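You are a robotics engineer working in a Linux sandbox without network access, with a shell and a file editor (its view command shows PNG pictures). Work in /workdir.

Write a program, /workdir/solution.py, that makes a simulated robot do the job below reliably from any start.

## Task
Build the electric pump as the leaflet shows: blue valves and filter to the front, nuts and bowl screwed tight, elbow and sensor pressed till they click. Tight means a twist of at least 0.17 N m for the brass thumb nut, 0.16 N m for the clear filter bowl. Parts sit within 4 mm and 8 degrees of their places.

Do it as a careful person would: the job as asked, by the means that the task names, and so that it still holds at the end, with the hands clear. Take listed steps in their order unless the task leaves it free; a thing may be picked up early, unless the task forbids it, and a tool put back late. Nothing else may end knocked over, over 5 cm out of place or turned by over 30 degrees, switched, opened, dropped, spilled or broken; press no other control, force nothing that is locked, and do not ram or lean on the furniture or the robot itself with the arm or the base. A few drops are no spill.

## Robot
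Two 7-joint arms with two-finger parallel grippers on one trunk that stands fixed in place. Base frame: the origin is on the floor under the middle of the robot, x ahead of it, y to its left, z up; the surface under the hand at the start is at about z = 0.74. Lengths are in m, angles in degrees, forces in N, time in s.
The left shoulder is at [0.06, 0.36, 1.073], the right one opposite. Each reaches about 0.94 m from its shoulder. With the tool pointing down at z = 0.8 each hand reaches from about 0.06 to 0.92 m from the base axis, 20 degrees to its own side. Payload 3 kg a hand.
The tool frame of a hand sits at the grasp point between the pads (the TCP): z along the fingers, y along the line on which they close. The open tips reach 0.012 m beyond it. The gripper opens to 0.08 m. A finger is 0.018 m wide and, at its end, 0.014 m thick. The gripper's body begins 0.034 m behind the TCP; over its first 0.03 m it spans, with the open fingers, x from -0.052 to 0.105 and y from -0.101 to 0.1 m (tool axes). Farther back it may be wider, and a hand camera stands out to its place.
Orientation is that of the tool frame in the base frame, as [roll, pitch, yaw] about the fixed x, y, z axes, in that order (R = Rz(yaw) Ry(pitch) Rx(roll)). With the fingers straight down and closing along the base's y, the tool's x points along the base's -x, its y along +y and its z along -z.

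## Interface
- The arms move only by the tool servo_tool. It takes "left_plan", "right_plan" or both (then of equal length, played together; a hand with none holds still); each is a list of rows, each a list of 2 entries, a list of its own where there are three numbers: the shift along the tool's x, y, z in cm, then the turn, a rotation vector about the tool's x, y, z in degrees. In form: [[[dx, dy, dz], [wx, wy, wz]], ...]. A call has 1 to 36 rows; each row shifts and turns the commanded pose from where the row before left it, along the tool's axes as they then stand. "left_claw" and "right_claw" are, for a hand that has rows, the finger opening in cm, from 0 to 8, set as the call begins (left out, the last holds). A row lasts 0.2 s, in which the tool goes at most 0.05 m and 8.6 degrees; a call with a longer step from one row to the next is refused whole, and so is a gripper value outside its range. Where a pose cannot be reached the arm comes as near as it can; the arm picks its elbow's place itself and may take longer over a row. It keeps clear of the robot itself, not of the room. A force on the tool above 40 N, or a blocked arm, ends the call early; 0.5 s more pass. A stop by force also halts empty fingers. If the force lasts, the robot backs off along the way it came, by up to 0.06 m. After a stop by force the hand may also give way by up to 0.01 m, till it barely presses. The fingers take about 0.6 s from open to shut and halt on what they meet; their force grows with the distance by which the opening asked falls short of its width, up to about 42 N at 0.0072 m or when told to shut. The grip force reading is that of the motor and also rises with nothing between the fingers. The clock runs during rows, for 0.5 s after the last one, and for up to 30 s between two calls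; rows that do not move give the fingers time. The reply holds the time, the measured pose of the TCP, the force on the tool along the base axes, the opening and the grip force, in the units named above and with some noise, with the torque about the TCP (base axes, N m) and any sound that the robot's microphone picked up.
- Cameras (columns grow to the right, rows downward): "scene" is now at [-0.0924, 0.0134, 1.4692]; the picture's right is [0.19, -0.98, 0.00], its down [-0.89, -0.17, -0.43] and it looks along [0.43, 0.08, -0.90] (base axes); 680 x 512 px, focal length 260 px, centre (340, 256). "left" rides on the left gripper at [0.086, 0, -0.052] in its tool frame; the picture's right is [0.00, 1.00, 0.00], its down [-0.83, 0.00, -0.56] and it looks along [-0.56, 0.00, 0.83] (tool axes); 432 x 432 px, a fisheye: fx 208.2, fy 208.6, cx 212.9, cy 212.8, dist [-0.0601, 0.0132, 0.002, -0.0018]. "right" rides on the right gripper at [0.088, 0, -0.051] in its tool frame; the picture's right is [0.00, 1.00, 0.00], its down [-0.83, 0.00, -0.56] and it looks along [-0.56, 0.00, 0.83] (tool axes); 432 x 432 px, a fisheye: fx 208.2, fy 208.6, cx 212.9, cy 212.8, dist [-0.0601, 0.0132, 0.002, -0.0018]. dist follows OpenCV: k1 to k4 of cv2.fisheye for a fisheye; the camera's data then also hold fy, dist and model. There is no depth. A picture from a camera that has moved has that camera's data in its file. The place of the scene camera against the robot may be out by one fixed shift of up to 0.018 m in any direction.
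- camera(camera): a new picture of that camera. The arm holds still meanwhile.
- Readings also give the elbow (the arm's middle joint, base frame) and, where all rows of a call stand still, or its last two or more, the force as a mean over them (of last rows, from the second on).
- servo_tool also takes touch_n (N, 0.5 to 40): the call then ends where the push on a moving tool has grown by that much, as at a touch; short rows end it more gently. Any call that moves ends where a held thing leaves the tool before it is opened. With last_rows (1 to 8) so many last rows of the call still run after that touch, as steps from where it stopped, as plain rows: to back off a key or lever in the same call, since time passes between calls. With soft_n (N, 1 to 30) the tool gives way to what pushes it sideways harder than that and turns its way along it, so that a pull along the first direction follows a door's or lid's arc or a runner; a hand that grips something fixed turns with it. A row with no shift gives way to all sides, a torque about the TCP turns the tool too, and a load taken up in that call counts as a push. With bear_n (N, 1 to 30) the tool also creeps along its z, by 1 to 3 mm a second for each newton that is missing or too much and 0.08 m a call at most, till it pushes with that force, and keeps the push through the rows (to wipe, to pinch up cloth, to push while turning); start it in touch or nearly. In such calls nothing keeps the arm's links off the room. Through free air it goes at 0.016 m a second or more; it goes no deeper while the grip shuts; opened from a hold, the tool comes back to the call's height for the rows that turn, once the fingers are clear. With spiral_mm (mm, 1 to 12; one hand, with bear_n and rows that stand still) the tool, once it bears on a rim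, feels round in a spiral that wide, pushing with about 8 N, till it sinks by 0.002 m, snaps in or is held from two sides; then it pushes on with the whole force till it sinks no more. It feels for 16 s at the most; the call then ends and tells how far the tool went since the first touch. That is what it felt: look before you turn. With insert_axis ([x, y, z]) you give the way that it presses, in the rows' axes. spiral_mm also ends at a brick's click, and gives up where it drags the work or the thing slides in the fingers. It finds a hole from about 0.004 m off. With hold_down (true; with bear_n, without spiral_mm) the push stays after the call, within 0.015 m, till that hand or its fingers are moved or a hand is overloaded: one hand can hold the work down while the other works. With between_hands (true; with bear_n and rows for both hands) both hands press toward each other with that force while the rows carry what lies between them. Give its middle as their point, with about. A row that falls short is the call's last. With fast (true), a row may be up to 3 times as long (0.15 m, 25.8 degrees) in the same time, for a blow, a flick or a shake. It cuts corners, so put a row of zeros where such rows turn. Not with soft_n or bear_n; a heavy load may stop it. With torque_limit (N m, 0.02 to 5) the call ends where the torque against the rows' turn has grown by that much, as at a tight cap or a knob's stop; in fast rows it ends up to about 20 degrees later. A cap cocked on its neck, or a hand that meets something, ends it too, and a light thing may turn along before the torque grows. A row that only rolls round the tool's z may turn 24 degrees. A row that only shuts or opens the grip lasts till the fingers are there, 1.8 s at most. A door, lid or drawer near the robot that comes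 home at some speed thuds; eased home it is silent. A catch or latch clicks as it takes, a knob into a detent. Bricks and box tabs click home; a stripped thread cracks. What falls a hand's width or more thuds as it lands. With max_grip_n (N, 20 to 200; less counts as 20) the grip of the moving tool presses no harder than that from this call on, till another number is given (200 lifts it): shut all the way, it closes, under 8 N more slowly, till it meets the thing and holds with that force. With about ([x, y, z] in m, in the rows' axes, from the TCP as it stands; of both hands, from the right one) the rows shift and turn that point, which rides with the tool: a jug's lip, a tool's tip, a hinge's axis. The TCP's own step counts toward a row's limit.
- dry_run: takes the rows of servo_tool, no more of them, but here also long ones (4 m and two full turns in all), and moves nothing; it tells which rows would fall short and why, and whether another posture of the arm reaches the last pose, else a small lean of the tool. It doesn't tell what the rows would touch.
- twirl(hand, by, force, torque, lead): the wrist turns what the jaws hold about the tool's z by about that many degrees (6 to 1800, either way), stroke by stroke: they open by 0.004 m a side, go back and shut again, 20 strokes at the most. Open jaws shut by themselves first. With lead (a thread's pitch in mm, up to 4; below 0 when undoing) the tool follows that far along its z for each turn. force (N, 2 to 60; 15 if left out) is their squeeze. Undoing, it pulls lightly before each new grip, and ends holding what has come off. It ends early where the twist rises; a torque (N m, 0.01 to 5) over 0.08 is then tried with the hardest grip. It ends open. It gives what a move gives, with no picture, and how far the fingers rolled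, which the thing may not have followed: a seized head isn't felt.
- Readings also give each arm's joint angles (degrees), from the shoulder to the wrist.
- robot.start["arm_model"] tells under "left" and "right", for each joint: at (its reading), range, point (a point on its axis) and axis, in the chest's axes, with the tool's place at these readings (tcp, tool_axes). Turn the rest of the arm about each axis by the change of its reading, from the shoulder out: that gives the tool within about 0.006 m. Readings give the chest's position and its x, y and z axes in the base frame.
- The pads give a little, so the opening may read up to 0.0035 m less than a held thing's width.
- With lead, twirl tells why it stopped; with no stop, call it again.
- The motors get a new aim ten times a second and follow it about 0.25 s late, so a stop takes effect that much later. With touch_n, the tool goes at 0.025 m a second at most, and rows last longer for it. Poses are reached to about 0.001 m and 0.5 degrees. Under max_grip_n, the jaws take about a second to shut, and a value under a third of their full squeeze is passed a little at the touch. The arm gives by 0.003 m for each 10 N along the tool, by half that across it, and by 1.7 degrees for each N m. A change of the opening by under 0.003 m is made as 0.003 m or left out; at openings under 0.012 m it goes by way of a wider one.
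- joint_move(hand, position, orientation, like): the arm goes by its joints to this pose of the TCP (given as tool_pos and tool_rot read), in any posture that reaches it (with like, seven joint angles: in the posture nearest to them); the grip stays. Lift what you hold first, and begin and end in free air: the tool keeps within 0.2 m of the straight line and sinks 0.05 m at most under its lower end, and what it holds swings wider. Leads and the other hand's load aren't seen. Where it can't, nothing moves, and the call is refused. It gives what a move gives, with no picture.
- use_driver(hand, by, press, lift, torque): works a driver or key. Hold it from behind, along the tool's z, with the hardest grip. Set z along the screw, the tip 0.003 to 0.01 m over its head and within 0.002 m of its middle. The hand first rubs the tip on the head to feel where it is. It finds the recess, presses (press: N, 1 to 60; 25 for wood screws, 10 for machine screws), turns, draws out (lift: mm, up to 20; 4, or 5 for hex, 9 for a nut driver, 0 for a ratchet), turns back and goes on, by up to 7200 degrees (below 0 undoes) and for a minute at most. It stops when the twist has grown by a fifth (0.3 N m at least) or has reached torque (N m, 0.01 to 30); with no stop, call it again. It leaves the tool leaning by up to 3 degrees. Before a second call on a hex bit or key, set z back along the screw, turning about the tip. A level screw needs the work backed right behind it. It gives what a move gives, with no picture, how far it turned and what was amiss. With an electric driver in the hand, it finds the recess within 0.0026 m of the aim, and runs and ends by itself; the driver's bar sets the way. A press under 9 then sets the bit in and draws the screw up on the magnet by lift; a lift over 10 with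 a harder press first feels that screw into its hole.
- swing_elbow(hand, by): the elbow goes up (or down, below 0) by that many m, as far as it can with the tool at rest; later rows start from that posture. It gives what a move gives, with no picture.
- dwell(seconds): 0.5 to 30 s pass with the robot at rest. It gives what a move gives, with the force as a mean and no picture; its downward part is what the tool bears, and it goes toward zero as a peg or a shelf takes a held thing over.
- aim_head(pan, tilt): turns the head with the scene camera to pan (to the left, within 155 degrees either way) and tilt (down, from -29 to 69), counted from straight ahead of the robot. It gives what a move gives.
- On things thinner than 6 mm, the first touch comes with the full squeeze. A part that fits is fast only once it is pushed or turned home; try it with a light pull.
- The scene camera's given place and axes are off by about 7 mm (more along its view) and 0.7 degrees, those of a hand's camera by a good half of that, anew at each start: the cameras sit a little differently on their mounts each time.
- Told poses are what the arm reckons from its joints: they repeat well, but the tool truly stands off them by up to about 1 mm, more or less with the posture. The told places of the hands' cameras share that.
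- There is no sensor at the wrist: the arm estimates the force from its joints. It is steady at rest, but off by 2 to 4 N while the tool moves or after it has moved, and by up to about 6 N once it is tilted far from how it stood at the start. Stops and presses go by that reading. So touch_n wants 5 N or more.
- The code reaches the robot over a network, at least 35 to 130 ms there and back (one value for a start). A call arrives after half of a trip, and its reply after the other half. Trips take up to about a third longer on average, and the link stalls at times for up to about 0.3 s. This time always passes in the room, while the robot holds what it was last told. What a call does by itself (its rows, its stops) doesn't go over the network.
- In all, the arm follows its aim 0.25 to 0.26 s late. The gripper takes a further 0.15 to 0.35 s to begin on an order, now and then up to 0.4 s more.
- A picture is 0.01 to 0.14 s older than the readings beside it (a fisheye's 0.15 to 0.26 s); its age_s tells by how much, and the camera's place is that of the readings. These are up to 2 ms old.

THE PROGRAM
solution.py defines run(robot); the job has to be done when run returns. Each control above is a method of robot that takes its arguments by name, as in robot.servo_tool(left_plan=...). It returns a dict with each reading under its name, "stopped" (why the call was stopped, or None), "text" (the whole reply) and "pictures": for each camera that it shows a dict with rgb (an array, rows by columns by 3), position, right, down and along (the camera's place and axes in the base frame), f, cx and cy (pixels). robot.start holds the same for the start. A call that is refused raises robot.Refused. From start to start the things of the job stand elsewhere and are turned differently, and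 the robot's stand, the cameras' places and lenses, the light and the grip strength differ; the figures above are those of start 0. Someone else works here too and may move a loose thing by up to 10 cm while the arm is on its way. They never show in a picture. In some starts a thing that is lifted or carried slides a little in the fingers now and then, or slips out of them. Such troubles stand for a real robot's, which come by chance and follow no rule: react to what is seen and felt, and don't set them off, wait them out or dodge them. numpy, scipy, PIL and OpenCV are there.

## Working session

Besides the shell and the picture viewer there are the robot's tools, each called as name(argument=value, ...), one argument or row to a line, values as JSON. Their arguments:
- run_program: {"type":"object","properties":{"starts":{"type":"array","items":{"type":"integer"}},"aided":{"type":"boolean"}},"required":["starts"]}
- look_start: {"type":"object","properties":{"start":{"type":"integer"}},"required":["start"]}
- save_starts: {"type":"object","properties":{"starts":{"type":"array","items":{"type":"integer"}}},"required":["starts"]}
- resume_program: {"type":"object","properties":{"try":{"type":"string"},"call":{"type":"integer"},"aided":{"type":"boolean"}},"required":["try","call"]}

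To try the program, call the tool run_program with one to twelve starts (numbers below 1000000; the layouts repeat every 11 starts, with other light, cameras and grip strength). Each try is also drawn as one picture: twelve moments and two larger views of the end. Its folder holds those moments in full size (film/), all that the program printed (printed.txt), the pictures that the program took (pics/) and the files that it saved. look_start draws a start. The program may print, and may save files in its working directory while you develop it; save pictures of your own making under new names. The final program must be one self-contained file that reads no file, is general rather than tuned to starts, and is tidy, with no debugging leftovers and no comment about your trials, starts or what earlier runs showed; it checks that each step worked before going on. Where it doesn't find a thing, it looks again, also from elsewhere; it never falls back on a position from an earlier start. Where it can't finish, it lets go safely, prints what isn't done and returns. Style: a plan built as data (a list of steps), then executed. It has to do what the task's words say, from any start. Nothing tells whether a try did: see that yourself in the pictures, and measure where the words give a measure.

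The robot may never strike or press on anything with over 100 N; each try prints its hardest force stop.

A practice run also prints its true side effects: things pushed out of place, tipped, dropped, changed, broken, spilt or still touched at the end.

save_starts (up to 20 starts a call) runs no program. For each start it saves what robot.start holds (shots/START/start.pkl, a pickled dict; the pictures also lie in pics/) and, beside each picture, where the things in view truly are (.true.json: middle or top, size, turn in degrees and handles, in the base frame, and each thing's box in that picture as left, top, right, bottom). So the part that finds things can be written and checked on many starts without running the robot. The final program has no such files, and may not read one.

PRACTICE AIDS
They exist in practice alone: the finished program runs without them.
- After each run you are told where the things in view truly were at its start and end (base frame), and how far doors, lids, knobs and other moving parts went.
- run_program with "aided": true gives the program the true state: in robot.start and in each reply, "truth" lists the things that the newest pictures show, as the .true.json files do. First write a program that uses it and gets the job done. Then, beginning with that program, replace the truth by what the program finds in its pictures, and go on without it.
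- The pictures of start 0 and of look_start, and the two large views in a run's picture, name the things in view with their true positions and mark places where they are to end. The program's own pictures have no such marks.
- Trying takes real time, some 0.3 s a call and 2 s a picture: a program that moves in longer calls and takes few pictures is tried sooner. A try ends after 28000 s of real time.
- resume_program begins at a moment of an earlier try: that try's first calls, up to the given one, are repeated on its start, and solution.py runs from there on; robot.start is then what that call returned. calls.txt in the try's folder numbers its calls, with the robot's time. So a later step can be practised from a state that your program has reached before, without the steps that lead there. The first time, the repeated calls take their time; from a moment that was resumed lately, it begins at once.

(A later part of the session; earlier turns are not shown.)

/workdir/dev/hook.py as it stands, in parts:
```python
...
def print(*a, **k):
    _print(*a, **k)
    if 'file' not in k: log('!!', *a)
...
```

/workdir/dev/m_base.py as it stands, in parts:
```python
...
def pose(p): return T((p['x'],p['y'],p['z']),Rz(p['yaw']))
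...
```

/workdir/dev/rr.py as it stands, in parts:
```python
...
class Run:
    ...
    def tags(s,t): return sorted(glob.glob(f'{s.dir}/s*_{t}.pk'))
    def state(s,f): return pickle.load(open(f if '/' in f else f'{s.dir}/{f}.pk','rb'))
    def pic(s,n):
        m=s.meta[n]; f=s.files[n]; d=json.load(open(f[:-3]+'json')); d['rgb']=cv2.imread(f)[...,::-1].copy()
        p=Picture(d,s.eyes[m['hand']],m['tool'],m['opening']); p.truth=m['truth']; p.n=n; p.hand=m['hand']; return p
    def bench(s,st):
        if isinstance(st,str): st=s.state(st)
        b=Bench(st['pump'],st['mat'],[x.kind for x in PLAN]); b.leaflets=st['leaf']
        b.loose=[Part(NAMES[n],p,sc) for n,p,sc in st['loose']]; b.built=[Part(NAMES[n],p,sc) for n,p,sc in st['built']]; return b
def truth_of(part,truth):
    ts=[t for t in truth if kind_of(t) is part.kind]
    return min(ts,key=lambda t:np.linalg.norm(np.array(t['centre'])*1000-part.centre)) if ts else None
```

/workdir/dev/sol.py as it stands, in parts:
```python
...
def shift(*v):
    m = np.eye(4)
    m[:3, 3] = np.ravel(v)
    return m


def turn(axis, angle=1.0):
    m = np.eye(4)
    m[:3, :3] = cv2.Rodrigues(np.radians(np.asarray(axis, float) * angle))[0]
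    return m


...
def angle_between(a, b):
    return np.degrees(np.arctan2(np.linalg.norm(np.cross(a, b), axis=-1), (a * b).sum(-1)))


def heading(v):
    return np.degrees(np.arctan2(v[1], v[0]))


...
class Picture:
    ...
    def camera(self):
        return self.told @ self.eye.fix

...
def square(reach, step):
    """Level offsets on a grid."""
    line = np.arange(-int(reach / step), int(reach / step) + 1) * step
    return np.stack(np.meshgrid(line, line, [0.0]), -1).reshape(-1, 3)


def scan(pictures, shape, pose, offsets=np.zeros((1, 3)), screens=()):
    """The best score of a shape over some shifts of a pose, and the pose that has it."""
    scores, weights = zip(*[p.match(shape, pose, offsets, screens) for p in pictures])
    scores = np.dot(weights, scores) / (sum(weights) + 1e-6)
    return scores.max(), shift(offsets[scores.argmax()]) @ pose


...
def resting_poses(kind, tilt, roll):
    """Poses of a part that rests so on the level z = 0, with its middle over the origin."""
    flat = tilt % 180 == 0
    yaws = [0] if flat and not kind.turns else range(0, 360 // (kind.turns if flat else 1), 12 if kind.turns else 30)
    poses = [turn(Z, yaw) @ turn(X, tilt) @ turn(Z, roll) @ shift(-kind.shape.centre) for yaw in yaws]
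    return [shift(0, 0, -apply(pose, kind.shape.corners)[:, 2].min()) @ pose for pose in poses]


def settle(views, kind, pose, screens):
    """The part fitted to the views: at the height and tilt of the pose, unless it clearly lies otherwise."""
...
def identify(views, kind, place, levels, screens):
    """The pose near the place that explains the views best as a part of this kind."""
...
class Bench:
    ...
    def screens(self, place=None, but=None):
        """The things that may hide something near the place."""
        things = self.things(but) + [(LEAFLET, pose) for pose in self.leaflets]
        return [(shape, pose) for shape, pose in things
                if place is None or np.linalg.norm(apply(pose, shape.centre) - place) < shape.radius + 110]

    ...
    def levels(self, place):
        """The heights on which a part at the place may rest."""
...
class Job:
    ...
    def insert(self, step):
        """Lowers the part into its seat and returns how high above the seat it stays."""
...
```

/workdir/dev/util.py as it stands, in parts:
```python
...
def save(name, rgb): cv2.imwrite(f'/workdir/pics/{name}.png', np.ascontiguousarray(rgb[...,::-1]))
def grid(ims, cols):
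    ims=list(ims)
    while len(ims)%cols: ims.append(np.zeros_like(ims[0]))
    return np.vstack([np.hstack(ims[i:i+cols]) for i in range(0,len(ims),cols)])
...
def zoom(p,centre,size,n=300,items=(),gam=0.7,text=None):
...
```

```bash
cd /workdir; cat src/c_vision.py
```

```text
# ---------------------------------------------------------------- pictures

TONE_STEPS = 30000
COLOUR_LOW, COLOUR_STEP, COLOUR_CELLS = np.array([2.0, -1.2, -1.8]), np.array([0.2, 0.025, 0.025]), (19, 110, 110)


@functools.cache
def paint_table():
    """For each paint and each colour, how far the colour speaks for the paint, from -1 to 1."""
    colours = (COLOUR_LOW + COLOUR_STEP * np.indices(COLOUR_CELLS).reshape(3, -1).T).astype(np.float32)
    densities = np.zeros((len(PAINTS), len(colours)), np.float32)
    for paint, mean, spread, (a, b, c) in COLOURS:
        root = np.linalg.cholesky(np.outer(spread, spread) * [[1, a, b], [a, 1, c], [b, c, 1]])
        far = np.square((colours - mean) @ np.linalg.inv(root).T).sum(1)
        rows = sum(row[0] == paint for row in COLOURS)
        densities[PAINTS.index(paint)] += 0.075 / rows / root.diagonal().prod() * (1 + far / 4) ** -3.5
    shares = np.array([BACKGROUND.get(paint, 0.015) for paint in PAINTS], np.float32)
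    return np.clip(np.log(densities / (shares @ densities + 0.002)) / 3, -1, 1).astype(np.float16)


@dataclass
class Eye:
    """What has been learnt about a camera: its offset from the told place and its colour cast."""
    fix: np.ndarray = field(default_factory=lambda: np.eye(4))
    cast: np.ndarray = field(default_factory=lambda: np.zeros(3))


class Picture:
    """One picture, with its lens, the place of its camera and, if it rides on one, the hand."""

    def __init__(self, data, eye, tool=None, opening=0):
        self.rgb, self.eye, self.tool, self.opening = np.asarray(data["rgb"]), eye, tool, opening
        self.focal = np.float32([data["f"], data.get("fy", data["f"])])
        self.middle = np.float32([data["cx"], data["cy"]])
        self.dist = np.float32([1, *data["dist"]])[::-1] if data.get("model") == "fisheye" else None
        self.told = shift(np.array(data["position"]) * 1000)
        self.told[:3, :3] = Rotation.from_matrix(np.array([data["right"], data["down"], data["along"]]).T).as_matrix()
        self.tones = cv2.GaussianBlur((np.sqrt(self.rgb / 255) * TONE_STEPS).astype(np.uint16), (0, 0), 0.6)

    @property
    def camera(self):
        return self.told @ self.eye.fix

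    def pixels(self, q):
        """Where points given in the camera's frame appear."""
        if self.dist is None:
            return q[..., :2] / np.maximum(q[..., 2:], 1e-6) * self.focal + self.middle
        r = np.hypot(q[..., 0], q[..., 1]) + 1e-9
        t = np.minimum(np.arctan2(r, q[..., 2]), 1.4)
        return q[..., :2] * (t * np.polyval(self.dist, t * t) / r)[..., None] * self.focal + self.middle

    def project(self, points):
        return self.pixels(apply(inverse(self.camera), points))

    def rays(self, uv):
        xy = (np.asarray(uv, float) - self.middle) / self.focal
        if self.dist is None:
            return unit(np.concatenate([xy, np.ones_like(xy[..., :1])], -1)) @ self.camera[:3, :3].T
        d = t = np.linalg.norm(xy, axis=-1, keepdims=True) + 1e-9
        for _ in range(6):
            t = d / np.polyval(self.dist, np.minimum(t * t, 2))
        return np.concatenate([xy * np.sin(t) / d, np.cos(t)], -1) @ self.camera[:3, :3].T

    def on_level(self, uv, z):
        ray, eye = self.rays(uv), self.camera[:3, 3]
        return eye + ray * (z - eye[2]) / np.minimum(ray[..., 2:], -1e-3)

    def inside(self, uv):
        size = np.array(self.rgb.shape[1::-1])
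        if self.dist is not None:
            return np.linalg.norm(uv - size / 2, axis=-1) < size[0] / 2 - 10
        return ((uv > 3) & (uv < size - 4)).all(-1)

    def free(self, q, screens=()):
        """Which points, given in the camera's frame, lie in the picture and are not hidden."""
        clear = self.inside(self.pixels(q))
        if screens is not None:
            own = [] if self.tool is None else [(hand_screen(round(self.opening)), self.tool)]
            for shape, pose in own + list(screens):
                back = inverse(pose) @ self.camera
                clear &= ~shape.hides(apply(back, q), back[:3, 3])
        return clear

    def outline(self, shape, pose, screens=(), few=False):
        """The edges seen of a shape that has this pose in the camera's frame: points, pixels, normals."""
        edges = shape.edges_seen(inverse(pose)[:3, 3], few)
        edges = edges[self.free(apply(pose, edges[:, :3]), screens)]
        uv = self.pixels(apply(pose, edges[:, :3]))
        along = unit(self.pixels(apply(pose, edges[:, :3] + 0.1 * edges[:, 3:6])) - uv)
        return edges[:, :3], uv, along[:, ::-1] * (-1, 1)

    def nearest_edges(self, uv, normals, reach):
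        """For each pixel the offset to the best edge along its normal, and how clear that edge is."""
        steps = np.arange(-reach - 1, reach + 1.01, 0.5)
        profile = 0
        for side in (-1, 0, 1):
            at = (uv + side * normals[:, ::-1] * (-1, 1))[:, None] + steps[:, None] * normals[:, None]
            profile = profile + cv2.remap(self.tones, at.astype(np.float32), None, cv2.INTER_CUBIC) / (3 * TONE_STEPS)
        slope = np.linalg.norm(profile[:, 2:] - profile[:, :-2], axis=2)
        before, here, after = slope[:, :-2], slope[:, 1:-1], slope[:, 2:]
        peak = (here >= before) & (here >= after)
        merit = peak * np.minimum(here, 0.08) * np.exp(-0.5 * (steps[2:-2] / (0.8 * reach)) ** 2)
        best = np.arange(len(uv)), merit.argmax(1)
        a, b, c = before[best], here[best], after[best]
        weight = peak[best] * np.clip((b - 0.008) / 0.03, 0, 1)
        offset = steps[2:-2][best[1]] + 0.25 * (a - c) / np.minimum(a - 2 * b + c, -1e-6)
        return np.where(weight > 0, offset, 0), weight

    def lines(self):
        """For eight directions, how clearly an edge faces that way at each pixel, from 0 to 255."""
        tones = cv2.GaussianBlur(self.tones.astype(np.float32) / TONE_STEPS, (0, 0), 0.6)
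        gx, gy = (cv2.Sobel(tones, cv2.CV_32F, *d, scale=0.125) for d in ((1, 0), (0, 1)))
        xx, xy, yy = (gx * gx).sum(2), (gx * gy).sum(2), (gy * gy).sum(2)
        total = xx + yy + 1e-9
        strength = 255 * total / (total + 0.012 ** 2)
        shares = ((xx * np.cos(a) ** 2 + xy * np.sin(2 * a) + yy * np.sin(a) ** 2) / total
                  for a in np.arange(8, dtype=np.float32) * np.pi / 8)
        return np.array([(strength * np.square(share * share)).astype(np.uint8) for share in shares])

    def colours(self):
        """Lightness, redness and blueness of each pixel.  A red at its limit counts as somewhat more."""
        c = cv2.GaussianBlur(self.rgb.astype(np.float32), (0, 0), 0.6)
        c[..., 0] += 4 * np.maximum(c[..., 0] - 245, 0) * (c[..., 1] < 200)
        c = np.log(c + 6)
        return np.stack([c.mean(2), c[..., 0] - c[..., 1], c[..., 2] - c[..., 1]], 2)

    def colour_cells(self):
        cells = np.rint((self.colours() - self.eye.cast - COLOUR_LOW) / COLOUR_STEP).astype(int)
        return np.ravel_multi_index(np.moveaxis(cells, 2, 0), COLOUR_CELLS, mode="clip").astype(np.int32)

    def index(self, uv):
        height, width = self.rgb.shape[:2]
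        uv = (uv + 0.5).astype(int)
        return np.clip(uv[..., 1], 0, height - 1), np.clip(uv[..., 0], 0, width - 1)

    def line_match(self, uv, normals):
        layers = np.rint(np.arctan2(normals[:, 1], normals[:, 0]) / (np.pi / 8)).astype(int) % 8
        return self.lines[(layers, *self.index(uv))] / 255

    def paint_match(self, uv, paints):
        return paint_table()[paints, self.colour_cells[self.index(uv)]].astype(np.float32)

    def match(self, shape, pose, offsets, screens):
        """How well the picture shows the shape at the pose moved by each offset, and how much that counts."""
        local = inverse(self.camera) @ pose
        eye = inverse(local)[:3, 3]
        pixel = np.linalg.norm(eye - shape.centre) / self.focal[0]
        moves = (offsets @ self.camera[:3, :3])[:, None].astype(np.float32)

        def shown(points):
            return self.pixels(apply(local, points).astype(np.float32) + moves)

        skin, paints, facing = shape.skin_seen(eye)
        halo = shape.halo(eye, 1.5 + 1.5 * pixel)
        free = self.free(apply(local, np.vstack([skin, halo])), screens)
        halo, weights = halo[free[len(skin):]][:50], facing * free[:len(skin)]
        edges, _, normals = self.outline(shape, local, screens, few=True)
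        if min(len(edges), len(halo)) < 4 or weights.sum() < 0.25 * facing.sum():
            return np.zeros(len(offsets)), 0
        use = np.flatnonzero(weights)[:90]
        inside = self.paint_match(shown(skin[use]), paints[use]) @ weights[use] / weights[use].sum()
        outside = np.maximum(self.paint_match(shown(halo), np.bincount(paints).argmax()), 0).mean(1)
        lines = self.line_match(shown(edges[:110]), normals[:110]).mean(1)
        return 0.7 * lines + 0.4 * inside - 0.3 * outside, weights.sum() / facing.sum() / pixel


def fit_edges(sightings, spread, reaches):
    """Finds the parameters that lay model edges on picture edges.

    sightings(x) lists (picture, shape, pose in the camera's frame, screens); spread holds
    how far each parameter is expected to go from zero.
    """
    spread = np.maximum(np.asarray(spread, float), 1e-4)
    x, free = np.zeros(len(spread)), np.flatnonzero(spread > 1e-3)
    for reach in reaches:
        now = sightings(x)
        moved = [sightings(x + 0.02 * np.eye(len(x))[i]) for i in free]
        errors, weights, slopes = [], [], []
        for k, (picture, shape, pose, screens) in enumerate(now):
            points, uv, normals = picture.outline(shape, pose, screens)
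            if len(points) < 5:
                continue
            offset, weight = picture.nearest_edges(uv, normals, reach)
            errors.append(offset)
            weights.append(weight)
            slopes.append(np.array([((picture.pixels(apply(m[k][2], points)) - uv) * normals).sum(1) / 0.02
                                    for m in moved]).T)
        if not errors:
            break
        errors, weights, slopes = np.concatenate(errors), np.concatenate(weights), np.vstack(slopes)
        step, prior = np.zeros(len(free)), spread[free] ** -2.0
        for _ in range(8):
            left = errors - slopes @ step
            w = 0.5 * weights / (1 + (left / (0.3 * reach)) ** 2)
            normal = slopes.T @ (slopes * w[:, None]) + np.diag(prior)
            step = np.linalg.solve(normal, slopes.T @ (w * errors) - prior * x[free])
        x[free] += step
    return x


def refine(pictures, shape, pose, spread, reaches=(3, 2, 1.5), screens=(), axes=np.eye(3)):
    """The pose after fitting it to the pictures; spread tells how far it may shift along the axes and turn about them."""
    pivot = apply(pose, shape.centre)
    backs = [inverse(p.camera) for p in pictures]

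    def moved(x):
        return nudge(pose, np.r_[axes @ x[:3], axes @ x[3:]], pivot)

    def sightings(x):
        return [(p, shape, back @ moved(x), screens) for p, back in zip(pictures, backs)]

    return moved(fit_edges(sightings, spread, reaches))


def find_pads(pictures):
    """Corrects the place of a hand's camera by the finger pads, which are in all its pictures."""
    eye = pictures[0].eye
    offsets = np.array(list(itertools.product(range(-10, 11), repeat=3)), float)
    mount, merit = inverse(pictures[0].tool) @ pictures[0].told, 0
    for p in pictures:
        points, _, normals = p.outline(finger_pads(p.opening), inverse(mount), None)
        merit = merit + p.line_match(p.pixels(apply(inverse(mount), points[::4] - offsets[:, None])), normals[::4]).mean(1)
    rough = shift(offsets[merit.argmax()]) @ mount

    def sightings(x):
        return [(p, finger_pads(p.opening), inverse(nudge(rough, x, np.zeros(3))), None) for p in pictures]

    x = fit_edges(sightings, [3, 3, 3, 0.4, 0.4, 0.4], (2, 1.5, 1.5))
    eye.fix = inverse(mount) @ nudge(rough, x, np.zeros(3))


def calibrate(pictures, pump, mat):
    """Fits the cameras' places, the stand and the mat to all the pictures together."""
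    eyes = list({id(p.eye): p.eye for p in pictures}.values())
    mounts = [next(inverse(p.tool) @ p.camera for p in pictures if p.eye is eye) for eye in eyes]

    def unpack(x):
        fixes = [inverse(m) @ nudge(m, x[7 + 6 * k:13 + 6 * k], np.zeros(3)) for k, m in enumerate(mounts)]
        return (nudge(pump, np.r_[x[:3], 0, 0, x[3]], pump[:3, 3]),
                nudge(mat, np.r_[x[4:6], x[2], 0, 0, x[6]], mat[:3, 3]), dict(zip(map(id, eyes), fixes)))

    def sightings(x):
        pump_now, mat_now, fixes = unpack(x)
        seen = []
        for p in pictures:
            back = inverse(p.camera @ fixes[id(p.eye)])
            seen += [(p, finger_pads(p.opening), back @ p.tool, None), (p, STAND, back @ pump_now, ()),
                     (p, MAT, back @ mat_now, [(STAND, pump)])]
        return seen

    x = fit_edges(sightings, [5, 5, 5, 2, 5, 5, 2] + [1, 1, 1, 0.5, 0.5, 0.5] * len(eyes), (4, 3, 2, 1.5, 1.5))
    pump, mat, fixes = unpack(x)
    for eye in eyes:
        eye.fix = eye.fix @ fixes[id(eye)]
    return pump, mat
```

```bash
cd /workdir/dev; export OMP_NUM_THREADS=1 OPENBLAS_NUM_THREADS=1; cat > /tmp/v.py <<'E'
import sys; sys.path.insert(0,'/workdir/dev')
from rr import *
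ims=[]
for name,lo,hi,cnt in (('019_start421',272,290,2),('019_start418',230,290,7),('019_start427',200,290,5)):
    r=Run(name); k=0
    for f in r.tags('review'):
        n=int(f.split('/s')[-1][:4])
        if not lo<=n<=hi: continue
        st=r.state(f); b=r.bench(st); part=b.loose[st['part']]; ps=[r.pic(m) for m in st['pics']]; t=truth_of(part,ps[-1].truth)
        if not t or t['tilt']<50 or k>=cnt: continue
        k+=1; c=np.array(t['centre'])*1000
        if k==1: print(t)
        for p in ps: ims.append(zoom(p,c,50,200,text=f'{name[-3:]} {p.n} d{np.linalg.norm(p.camera[:3,3]-c):.0f}'))
save('lv',grid(ims,8))
E
python3 -W ignore /tmp/v.py
```

```text
{'name': 'blue inlet valve', 'centre': [0.553, -0.139, 0.756], 'size': [0.016, 0.016, 0.017], 'yaw': -104.0, 'tilt': 101, 'foot_top_z': [0.745, 0.766]}
{'name': 'blue inlet valve', 'centre': [0.387, 0.033, 0.756], 'size': [0.016, 0.016, 0.017], 'yaw': -26.0, 'tilt': 101, 'foot_top_z': [0.743, 0.768]}
{'name': 'red outlet valve', 'centre': [0.585, -0.224, 0.756], 'size': [0.016, 0.016, 0.017], 'yaw': -26.0, 'tilt': 101, 'foot_top_z': [0.745, 0.766]}
```

View /workdir/pics/lv.png

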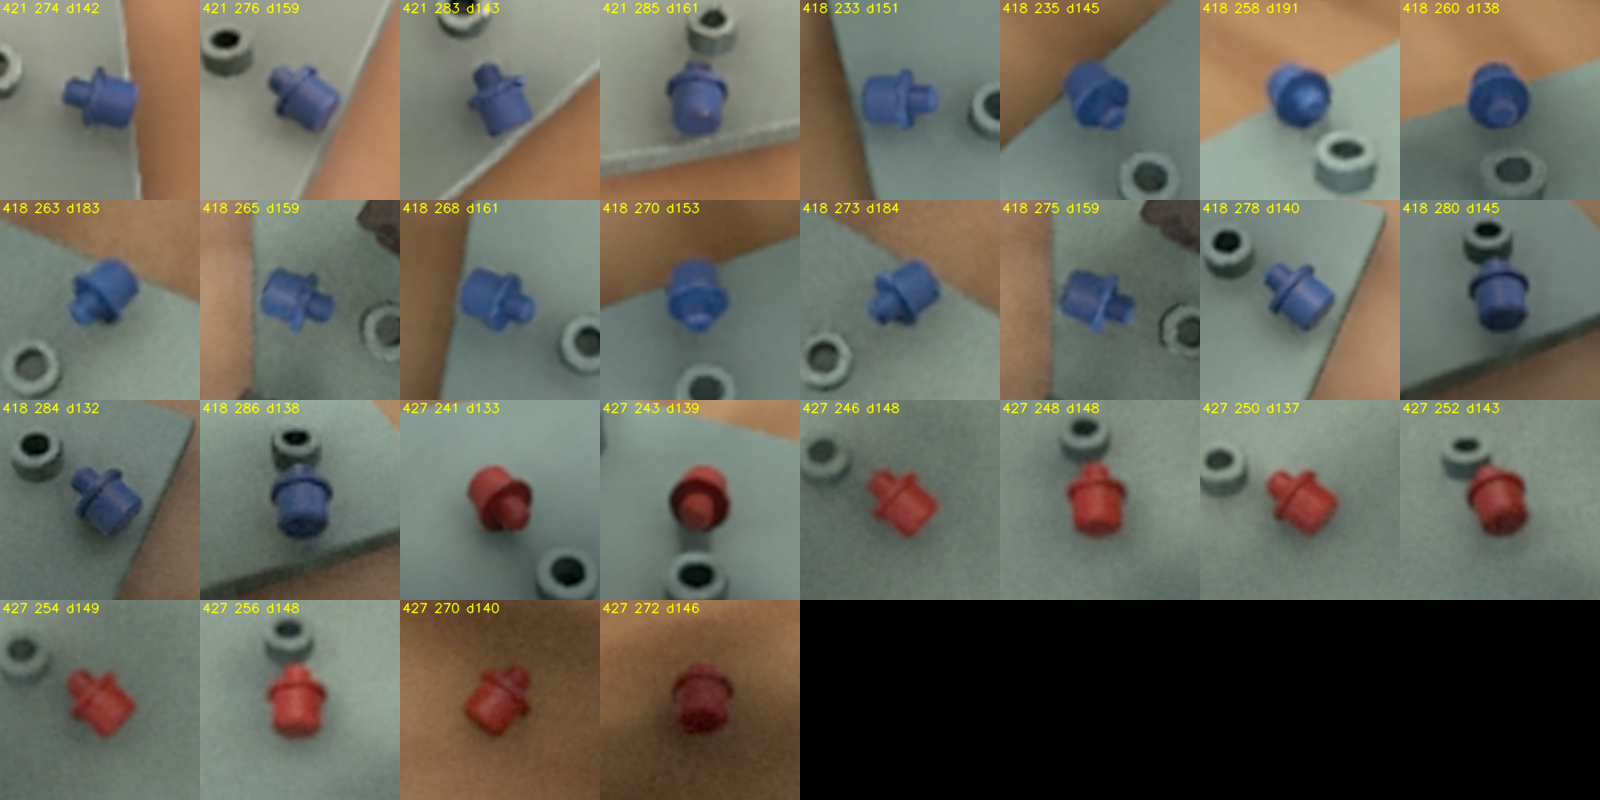

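```bash
cd /workdir/dev; export OMP_NUM_THREADS=1 OPENBLAS_NUM_THREADS=1; cat > t_lie.py <<'E'
from rr import *
import sys
def cases():
    for name,lo,hi,cnt in (('019_start421',272,290,2),('019_start418',230,290,7),('019_start427',200,290,5)):
        r=Run(name); k=0
        for f in r.tags('review'):
            n=int(f.split('/s')[-1][:4])
            if not lo<=n<=hi: continue
            st=r.state(f); b=r.bench(st); part=b.loose[st['part']]; ps=[r.pic(m) for m in st['pics']]; t=truth_of(part,ps[-1].truth)
            if not t or t['tilt']<50 or k>=cnt: continue
            k+=1; yield name,n,b,part,ps,t
if __name__=='__main__':
  ims=[]
  for name,n,b,part,ps,t in cases():
    c=np.array(t['centre'])*1000; sc=b.screens(part.centre,part); k=part.kind; level=b.levels(c)[-1]; row=[]
    for rest in k.rests:
        rough=sorted((scan(ps,k.shape,shift(*c[:2],level)@turn(Z,dy)@p,square(5,.7),sc) for p in resting_poses(k,*rest) for dy in (0,10,20)),key=lambda r:-r[0])
        best=max((settle(ps,k,p,sc) for _,p in rough[:3]),key=lambda p:p.score)
        row.append(f'{rest[0]}: {rough[0][0]:.2f} {best.score:.2f} h{heading(best.pose[:3,2]):.0f}')
        if rest[0]==101: lie=best
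    got=identify(ps,k,part.centre,b.levels(part.centre),sc)
    print(name[-3:],n,' | '.join(row),'|| got %.2f tilt %.0f h%.0f'%(got.score,angle_between(got.pose[:3,2],Z),heading(got.pose[:3,2])),(lie.centre-c).round(1),(part.centre-c).round(1),np.round(b.levels(part.centre)))
    for p in ps: ims.append(zoom(p,c,40,200,[lie.thing],text=f'{name[-3:]} {p.n}'))
  save('lv',grid(ims,8))
E
python3 -W ignore t_lie.py
```

```text
421 276 0: 0.58 0.57 h0 | 101: 0.61 0.63 h165 | 180: 0.52 0.51 h-90 | 57: 0.59 0.60 h145 || got 0.58 tilt 57 h146 [ 0.6 -0.9 -0.5] [-2.3  0.3 -9.7] [740. 748.]
421 285 0: 0.61 0.60 h0 | 101: 0.65 0.65 h163 | 180: 0.57 0.56 h-90 | 57: 0.64 0.63 h164 || got 0.61 tilt 0 h0 [0.9 0.4 0.5] [-2.3  1.3 -8.7] [740. 748.]
418 235 0: 0.52 0.46 h0 | 101: 0.63 0.63 h72 | 180: 0.52 0.51 h-80 | 57: 0.61 0.61 h-108 || got 0.58 tilt 57 h-115 [ 0.2 -0.5 -0.7] [ 2.1  1.1 -4.2] [740. 748.]
418 260 0: 0.69 0.69 h0 | 101: 0.79 0.78 h70 | 180: 0.55 0.55 h-81 | 57: 0.87 0.88 h-118 || got 0.82 tilt 57 h-123 [ 0.3  0.7 -0.7] [ 1.4  4.1 -0.9] [740. 748.]
418 265 0: 0.61 0.60 h0 | 101: 0.66 0.67 h71 | 180: 0.62 0.58 h-90 | 57: 0.63 0.62 h65 || got 0.61 tilt 0 h0 [-0.4  0.1 -0.7] [ 0.1  0.9 -0.9] [740. 748.]
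418 270 0: 0.58 0.57 h0 | 101: 0.63 0.63 h75 | 180: 0.54 0.54 h-80 | 57: 0.64 0.65 h-116 || got 0.63 tilt 57 h-117 [-0.3  0.1 -0.7] [0.4 2.2 0. ] [740. 748.]
418 275 0: 0.59 0.59 h0 | 101: 0.66 0.66 h71 | 180: 0.59 0.57 h-80 | 57: 0.64 0.63 h68 || got 0.61 tilt 57 h65 [-0.4 -0.  -0.7] [ 0.9  4.3 -0.9] [740. 748.]
418 280 0: 0.55 0.54 h0 | 101: 0.68 0.68 h68 | 180: 0.54 0.53 h-90 | 57: 0.60 0.59 h78 || got 0.66 tilt 101 h68 [-1.6 -2.4 -0.7] [-0.7 -0.5 -0.9] [740. 748.]
418 286 0: 0.53 0.54 h0 | 101: 0.70 0.70 h72 | 180: 0.53 0.53 h-68 | 57: 0.57 0.57 h78 || got 0.66 tilt 101 h68 [-1.1 -0.  -0.7] [-1.6 -2.4 -0.7] [748.]
427 243 0: 0.64 0.63 h0 | 101: 0.79 0.80 h-71 | 180: 0.56 0.55 h-70 | 57: 0.78 0.78 h107 || got 0.78 tilt 101 h-70 [-0.6  0.8 -0.4] [ 1.1 -3.2 -0.6] [748.]
427 248 0: 0.67 0.65 h0 | 101: 0.67 0.66 h-73 | 180: 0.60 0.60 h-90 | 57: 0.68 0.68 h-79 || got 0.65 tilt 57 h-84 [-0.5  0.1 -0.4] [-0.6  0.8 -0.4] [748.]
427 252 0: 0.63 0.62 h0 | 101: 0.72 0.70 h-71 | 180: 0.56 0.57 h-89 | 57: 0.69 0.69 h-102 || got 0.68 tilt 101 h-69 [-0.3  0.4 -0.4] [-0.6  0.9 -0.6] [748.]
427 256 0: 0.63 0.62 h0 | 101: 0.69 0.69 h-70 | 180: 0.63 0.64 h-71 | 57: 0.66 0.68 h-83 || got 0.64 tilt 57 h-89 [-0.7  0.1 -0.4] [-0.4  0.4 -0.4] [748.]
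427 272 0: 0.43 0.42 h0 | 101: 0.59 0.58 h148 | 180: 0.49 0.49 h-80 | 57: 0.54 0.53 h159 || got 0.55 tilt 101 h147 [ 0.2 -0.4  0.6] [-0.4 -0.5  0.6] [740.]
```

View /workdir/pics/lv.png

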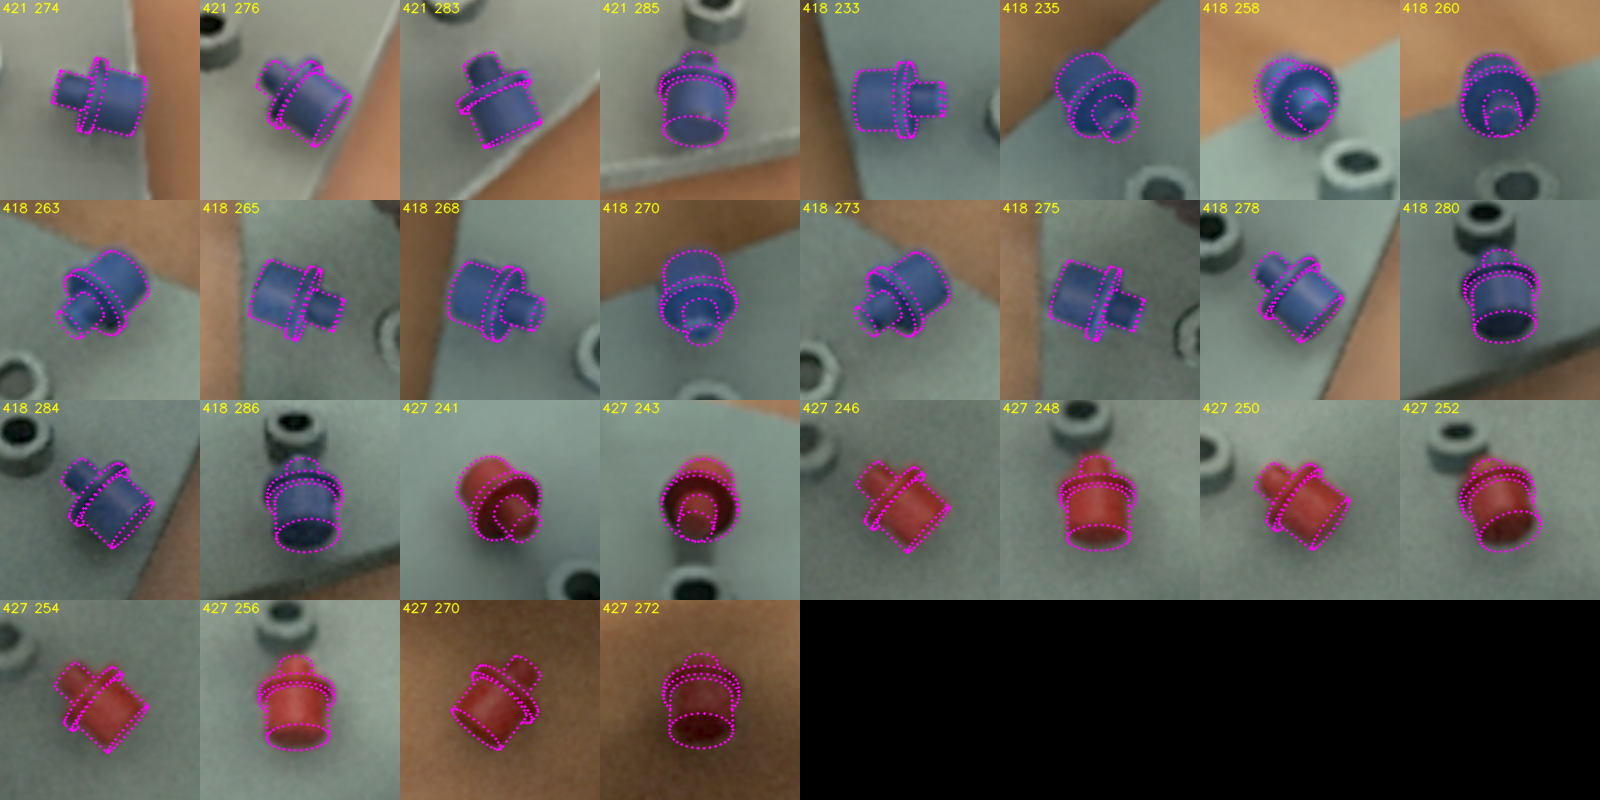

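```bash
cd /workdir; f() { grep -v "twirl\|TOUCH\|it sank" runs/019_start$1/log.txt | cut -c1-150; }; echo 423; f 423 | sed -n '1,/== housing/p'; f 423 | sed -n '/== diaph/,/== valve pl/p'; f 423 | sed -n '/== left thumb/,/== right thumb/p';  f 423 | tail -8; echo 419; f 419 | sed -n '1,/== housing/p'; f 419 | sed -n '/== diaph/,/== valve pl/p'; f 419 | tail -6
```

```text
423
32 53s survey pump [693.9 110.9 841. ] -90.1 missing [] cpu 45
32 53s     bearing 0.51 e[ 0.4  0.2 -0.9] tilt 20/24
32 53s == hub on the shaft cpu 45
32 53s take hub [412. -97.] right c5 30 0 (0, 0, 0)
36 91s   saw hub 0.75 moved 0 e[ 0.2  0.9 -0.2] tilt 30/33
43 108s   held w19.8 before e[ 0.1 -1.5 -0.2] tilt 0/2 after e[ 0.1 -1.5 -0.2] tilt 0/2
47 122s   in 0.2
52 128s   inspect 0.83 [ 1.1 -0.7  0. ] -90 e[ 1.  -0.7  0.3] tilt 0/0
52 128s == bearing on the hub cpu 55
52 128s take bearing [127.  68.] right c10 30 50 (0, 0, 2.8)
56 146s   saw bearing 0.60 moved 3 e[0.3 1.3 1.4] tilt 0/25
56 146s !! bearing on the hub: the bearing lies otherwise than it seemed
56 146s take bearing [125.  68.] right c5 0 0 (0, 0, 2.8)
60 161s   saw bearing 0.46 moved 4 e[ 3.3  0.5 -0.9] tilt 20/25
60 161s !! bearing on the hub: the bearing lies otherwise than it seemed
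60 161s take bearing [126.  71.] right c10 10 10 (0, 0, 2.8)
64 182s   saw bearing 0.41 moved 3 e[ 0.5  2.2 -0.9] tilt 20/25
64 182s !! bearing on the hub: the bearing lies otherwise than it seemed
64 182s take bearing [125.  68.] right c9 30 50 (0, 0, 2.8)
69 207s   saw bearing 0.58 moved 2 e[0.1 1.5 1.4] tilt 0/25
69 207s !! bearing on the hub: the bearing lies otherwise than it seemed
69 207s take bearing [125.  67.] right c5 0 0 (0, 0, 2.8)
73 227s   saw bearing 0.44 moved 4 e[ 2.6  2.2 -0.9] tilt 20/25
73 227s !! bearing on the hub: the bearing lies otherwise than it seemed
73 227s take bearing [125.  70.] right c11 30 50 (0, 0, 2.8)
77 251s   saw bearing 0.60 moved 3 e[0.4 1.6 1.4] tilt 0/25
77 251s !! bearing on the hub: the bearing lies otherwise than it seemed
77 251s take bearing [125.  68.] right c5 0 0 (0, 0, 2.8)
81 272s   saw bearing 0.48 moved 3 e[ 2.1  0.6 -0.9] tilt 20/25
81 272s !! bearing on the hub: the bearing lies otherwise than it seemed
81 272s take bearing [126.  69.] right c10 30 50 (0, 0, 2.8)
85 296s   saw bearing 0.57 moved 2 e[ 0.2 -0.6 -0.9] tilt 20/25
93 318s   held w33.6 before e[-2.1  0.4 -2.4] tilt 0/4 after e[-1.5  0.5 -6.6] tilt 4/4
96 324s   in -1.1
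101 329s   inspect 0.72 [-1.2  1.2  0. ] -90 e[-1.3  2.1 -0.8] tilt 0/0
101 329s == housing on the studs cpu 171
121 378s == diaphragm on the housing cpu 178
121 378s pull mat right [-20.   -0.6  -0. ]
126 403s     servo {'bear_n': 12} z 760.4 w 0.0 [ 5.6 -2.  11.9]   
131 411s   mat [ -0.6 -18.7] 0.1
131 411s take filter [300. 105.] right c6 0 0 to [220.  -8.]
135 430s   saw filter 0.66 moved 1 e[-0.8  0.1 -0.1] tilt 0/0
142 444s   held w24.6 before e[-2.3  0.6 -0.6] tilt 0/0 after e[-2.3  0.6 -0.6] tilt 0/0
147 454s take diaphragm [201. 128.] right c9 20 20 (0, 0, 19.8)
151 463s   saw diaphragm 0.78 moved 1 e[0.2 1.7 0.4] tilt 0/0 yaw -0
158 479s   held w55.4 before e[-1.7  0.7 -0.2] tilt 0/0 yaw 0 after e[-1.7  0.7 -0.2] tilt 0/0 yaw 0
161 488s   in 2.8
166 494s   inspect 0.78 [-0.2  0.4  0. ] -90 e[-1.4  0.3  0.2] tilt 0/0 yaw -0
166 494s == left piston cpu 204
166 494s take piston [ 195. -162.] left c5 0 0 (-16, 0, 19.8)
171 510s   saw piston 0.91 moved 1 e[0.5 1.  0.3] tilt 0/0
178 525s   held w22.1 before e[ 0.5  0.1 -0.2] tilt 0/1 after e[ 0.5  0.1 -0.2] tilt 0/1
181 530s   in 0.7
186 535s   inspect 0.86 [-0.2  0.5  0. ] -91 e[-0.3  0.5 -0.9] tilt 0/0
186 535s == right piston cpu 209
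186 535s slide piston [19. 98.] right c14 [49.7 -5.2] 19
191 578s   saw piston 0.85 moved 1 e[-0.3  0.5  0.3] tilt 0/0
195 592s     servo {'bear_n': 5} z 759.5 w 79.7 [5.1 6.4 3.3]   
196 594s take piston [69. 93.] right c13 30 30 (16, 0, 19.8)
201 610s   LOST piston 0.85 moved 0 e[ -5.6 -46.2  -2.7] tilt 0/47
201 610s   FOUND piston [23. 98.] 0.92 e[-0.2 -0.6 -2.7] tilt 0/47
201 610s !! right piston: the piston is no longer there
201 610s slide piston [23. 98.] left c10 [ 30.3 -17.5] 9
204 642s   saw piston 0.85 moved 2 e[-1.7  1.3 -2.7] tilt 0/47
209 656s     servo {'bear_n': 5} z 762.7 w 80.0 [-1.1  1.3  0.2] the arm was blocked (hand on something outside)  
210 658s take piston [52. 79.] right c15 30 30 (16, 0, 19.8)
215 675s   LOST piston 0.85 moved 0 e[-21.2 -45.    0.3] tilt 0/0
215 675s   FOUND piston [  6. 100.] 0.92 e[-0.3  0.4  0.3] tilt 0/0
215 675s !! right piston: the piston is no longer there
215 675s slide piston [  6. 100.] left c14 [ 82.3 -47.4] 4
218 718s   saw piston 0.79 moved 1 e[0.8 0.1 0.3] tilt 0/0
222 732s     servo {'bear_n': 5} z 767.6 w 80.0 [0.8 2.3 4.7]   
223 734s take piston [89. 54.] right c7 10 10 (16, 0, 19.8)
228 750s   saw piston 0.84 moved 1 e[-0.6  0.6  0.3] tilt 0/0
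235 767s   held w22.1 before e[-0.8  0.1 -0.4] tilt 0/1 after e[-0.8  0.1 -0.4] tilt 0/1
239 778s   in 0.3
244 783s   inspect 0.94 [-0.3 -2.   0. ] -91 e[ 0.5 -0.  -0.9] tilt 0/0
244 783s == valve plate, blue rings to the front cpu 310
362 1037s == left thumb nut cpu 357
362 1037s take thumb nut [312. -42.] right c11 0 0 to [  64. -116.]
367 1051s   saw thumb nut 0.94 moved 1 e[-0.1  0.8  0.3] tilt 0/0
373 1067s     servo  z 830.2 w 0.0 [-1.5 -0.7  0.4] the held thing left the tool  
380 1076s   FOUND thumb nut [181. -81.] 0.94 e[-0.7 -0.9  0.3] tilt 0/0
380 1076s !! left thumb nut: the thumb nut slipped out of the fingers
380 1076s take thumb nut [181. -81.] left c5 0 0 (-42, 0, 69.5)
385 1089s   saw thumb nut 0.93 moved 2 e[0.9 0.4 0.3] tilt 0/0
392 1103s   held w24.0 before e[ 0.4 -1.  -0.6] tilt 0/0 after e[ 0.4 -1.  -0.6] tilt 0/0
396 1113s   in -0.2
401 1278s == right thumb nut cpu 369
519 1766s   inspect 0.61 [-0.3 -0.1  0. ] -84 e[ 0.6  0.8 -1.4] tilt 0/0 yaw 2
524 1775s     servo  z 934.1 w 24.6 [-1.7 -0.5  1.2]  pop 
530 1782s   inspect 0.61 [-0.1  0.4  0. ] -94 e[ 0.8  0.3 -2.4] tilt 0/0 yaw -3
541 1799s   inspect 0.60 [0.6 0.3 0. ] -89 e[ 1.5  0.2 -2.4] tilt 0/0 yaw -1
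541 1799s !! The pump is built.
545 1816s     servo {'bear_n': 12} z 760.4 w 0.0 [-6.5  0.7 12.1]   
550 1824s   mat [10.  -3.2] -2.0
551 1828s end cpu 408 mem ['214128']
419
32 55s survey pump [693.2 210.3 840.8] -90.0 missing [] cpu 50
32 55s == hub on the shaft cpu 50
32 55s take hub [  50. -109.] left c3 0 0 (0, 0, 0)
37 95s   saw hub 0.74 moved 1 e[-0.5 -0.1  0.1] tilt 0/0
43 107s !! hub on the shaft: the fingers missed the hub
43 107s take hub [  50. -108.] left c3 0 0 (0, 0, 0)
47 113s   LOST hub 0.74 moved 0 e[38.5 68.9  0.1] tilt 0/0
47 113s   FOUND hub [ 121. -147.] 0.78 e[-0.2 -1.4  0.1] tilt 0/0
47 113s !! hub on the shaft: the hub is no longer there
47 113s take hub [ 121. -147.] left c3 0 0 (0, 0, 0)
51 120s   saw hub 0.77 moved 2 e[-0.1  0.3  0.1] tilt 0/0
58 134s   held w20.1 before e[ 0.   0.1 -0.6] tilt 0/0 after e[ 0.   0.1 -0.6] tilt 0/0
61 140s   in 0.1
66 145s   inspect 0.74 [-0.4 -0.7  0. ] -90 e[-1.2 -0.4  0.1] tilt 0/0
66 145s == bearing on the hub cpu 64
66 145s slide bearing [ 42. 156.] left c10 [ -4.2 -19.6] 14
70 180s   saw bearing 0.62 moved 1 e[0.1 1.2 0.2] tilt 0/0
74 194s     servo {'bear_n': 5} z 773.5 w 79.4 [ 3.2 -0.1  6.1]   
75 196s take bearing [ 37. 137.] left c8 0 0 (0, 0, 2.8)
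79 216s   saw bearing 0.61 moved 2 e[0.3 0.4 0.2] tilt 0/0
86 232s   held w33.8 before e[ 0.8 -0.2  0. ] tilt 0/0 after e[ 0.8 -0.2  0. ] tilt 0/0
89 237s   in 1.2
94 243s   inspect 0.55 [ 0.9 -2.1  0. ] -89 e[ 1.  -2.8 -1. ] tilt 0/0
94 243s == housing on the studs cpu 114
113 290s == diaphragm on the housing cpu 125
113 290s pull mat right [-50.   -0.3  -0. ]
118 317s     servo {'bear_n': 12} z 760.0 w 0.0 [ 4.4 -0.8 11.1]   
123 324s   mat [  0.2 -48.8] -0.2
123 324s take diaphragm [198. 104.] left c8 20 20 (0, 0, 19.8)
128 338s   saw diaphragm 0.79 moved 1 e[-0.6 -0.1  0.2] tilt 0/0 yaw 0
135 353s   held w55.5 before e[ 0.  -0.8 -0.8] tilt 0/0 yaw 0 after e[ 0.  -0.8 -0.8] tilt 0/0 yaw 0
138 362s   in 5.2
143 368s   inspect 0.80 [-1.   0.8  0. ] -90 e[-1.8  0.1  0. ] tilt 0/0 yaw -0
143 368s == left piston cpu 136
143 368s take piston [ 361. -151.] left c5 0 0 (-16, 0, 19.8)
147 378s   saw piston 0.84 moved 1 e[-0.8 -0.9  0.1] tilt 0/0
154 394s   held w22.0 before e[ 0.1  0.1 -0.5] tilt 0/0 after e[ 0.1  0.1 -0.5] tilt 0/0
157 398s   in 0.5
162 403s   inspect 0.83 [-0.3 -0.   0. ] -90 e[-1.1 -0.7 -1.1] tilt 0/0
162 403s == right piston cpu 142
162 403s take piston [441. -84.] left c6 10 10 (16, 0, 19.8)
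166 411s   saw piston 0.88 moved 2 e[-1.1  1.2  0.1] tilt 0/0
173 426s   held w22.0 before e[-0.3  1.5  2.1] tilt 0/0 after e[-0.3  1.5  2.1] tilt 0/0
182 447s   held w22.0 before e[-0.3  1.   2.2] tilt 0/0 after e[-0.3  1.   2.2] tilt 0/0
189 462s   held w22.0 before e[-0.6  1.5  2.2] tilt 0/0 after e[-0.6  1.5  2.2] tilt 0/0
196 483s !! right piston: the piston does not find its way in
198 490s   held w22.0 before e[-0.5 -0.7  1.5] tilt 0/0 after e[-0.5 -0.7  1.5] tilt 0/0
203 500s take piston [   5. -116.] left c5 0 0 (16, 0, 19.8)
207 507s   saw piston 0.86 moved 2 e[ 0.6 -0.2  0.1] tilt 0/0
214 521s   held w22.0 before e[-0.5 -0.9 -0.1] tilt 0/2 after e[-0.5 -0.9 -0.1] tilt 0/2
218 534s   in 0.4
223 539s   inspect 0.87 [-2.  -0.4  0. ] -91 e[-0.8 -0.1 -1.1] tilt 0/0
223 539s == valve plate, blue rings to the front cpu 149
484 1479s     servo  z 933.5 w 31.5 [2.  1.8 1.3]  snap 
488 1483s   inspect 0.59 [-1.2  0.8  0. ] -93 e[-1.   1.1 -1.6] tilt 0/0 yaw -1
488 1483s !! The pump is built.
493 1508s     servo {'bear_n': 12} z 759.9 w 0.0 [-2.5 -0.5 12.8]   
498 1516s   mat [-0.9 -2.7] -0.4
499 1520s end cpu 228 mem ['209084']
```

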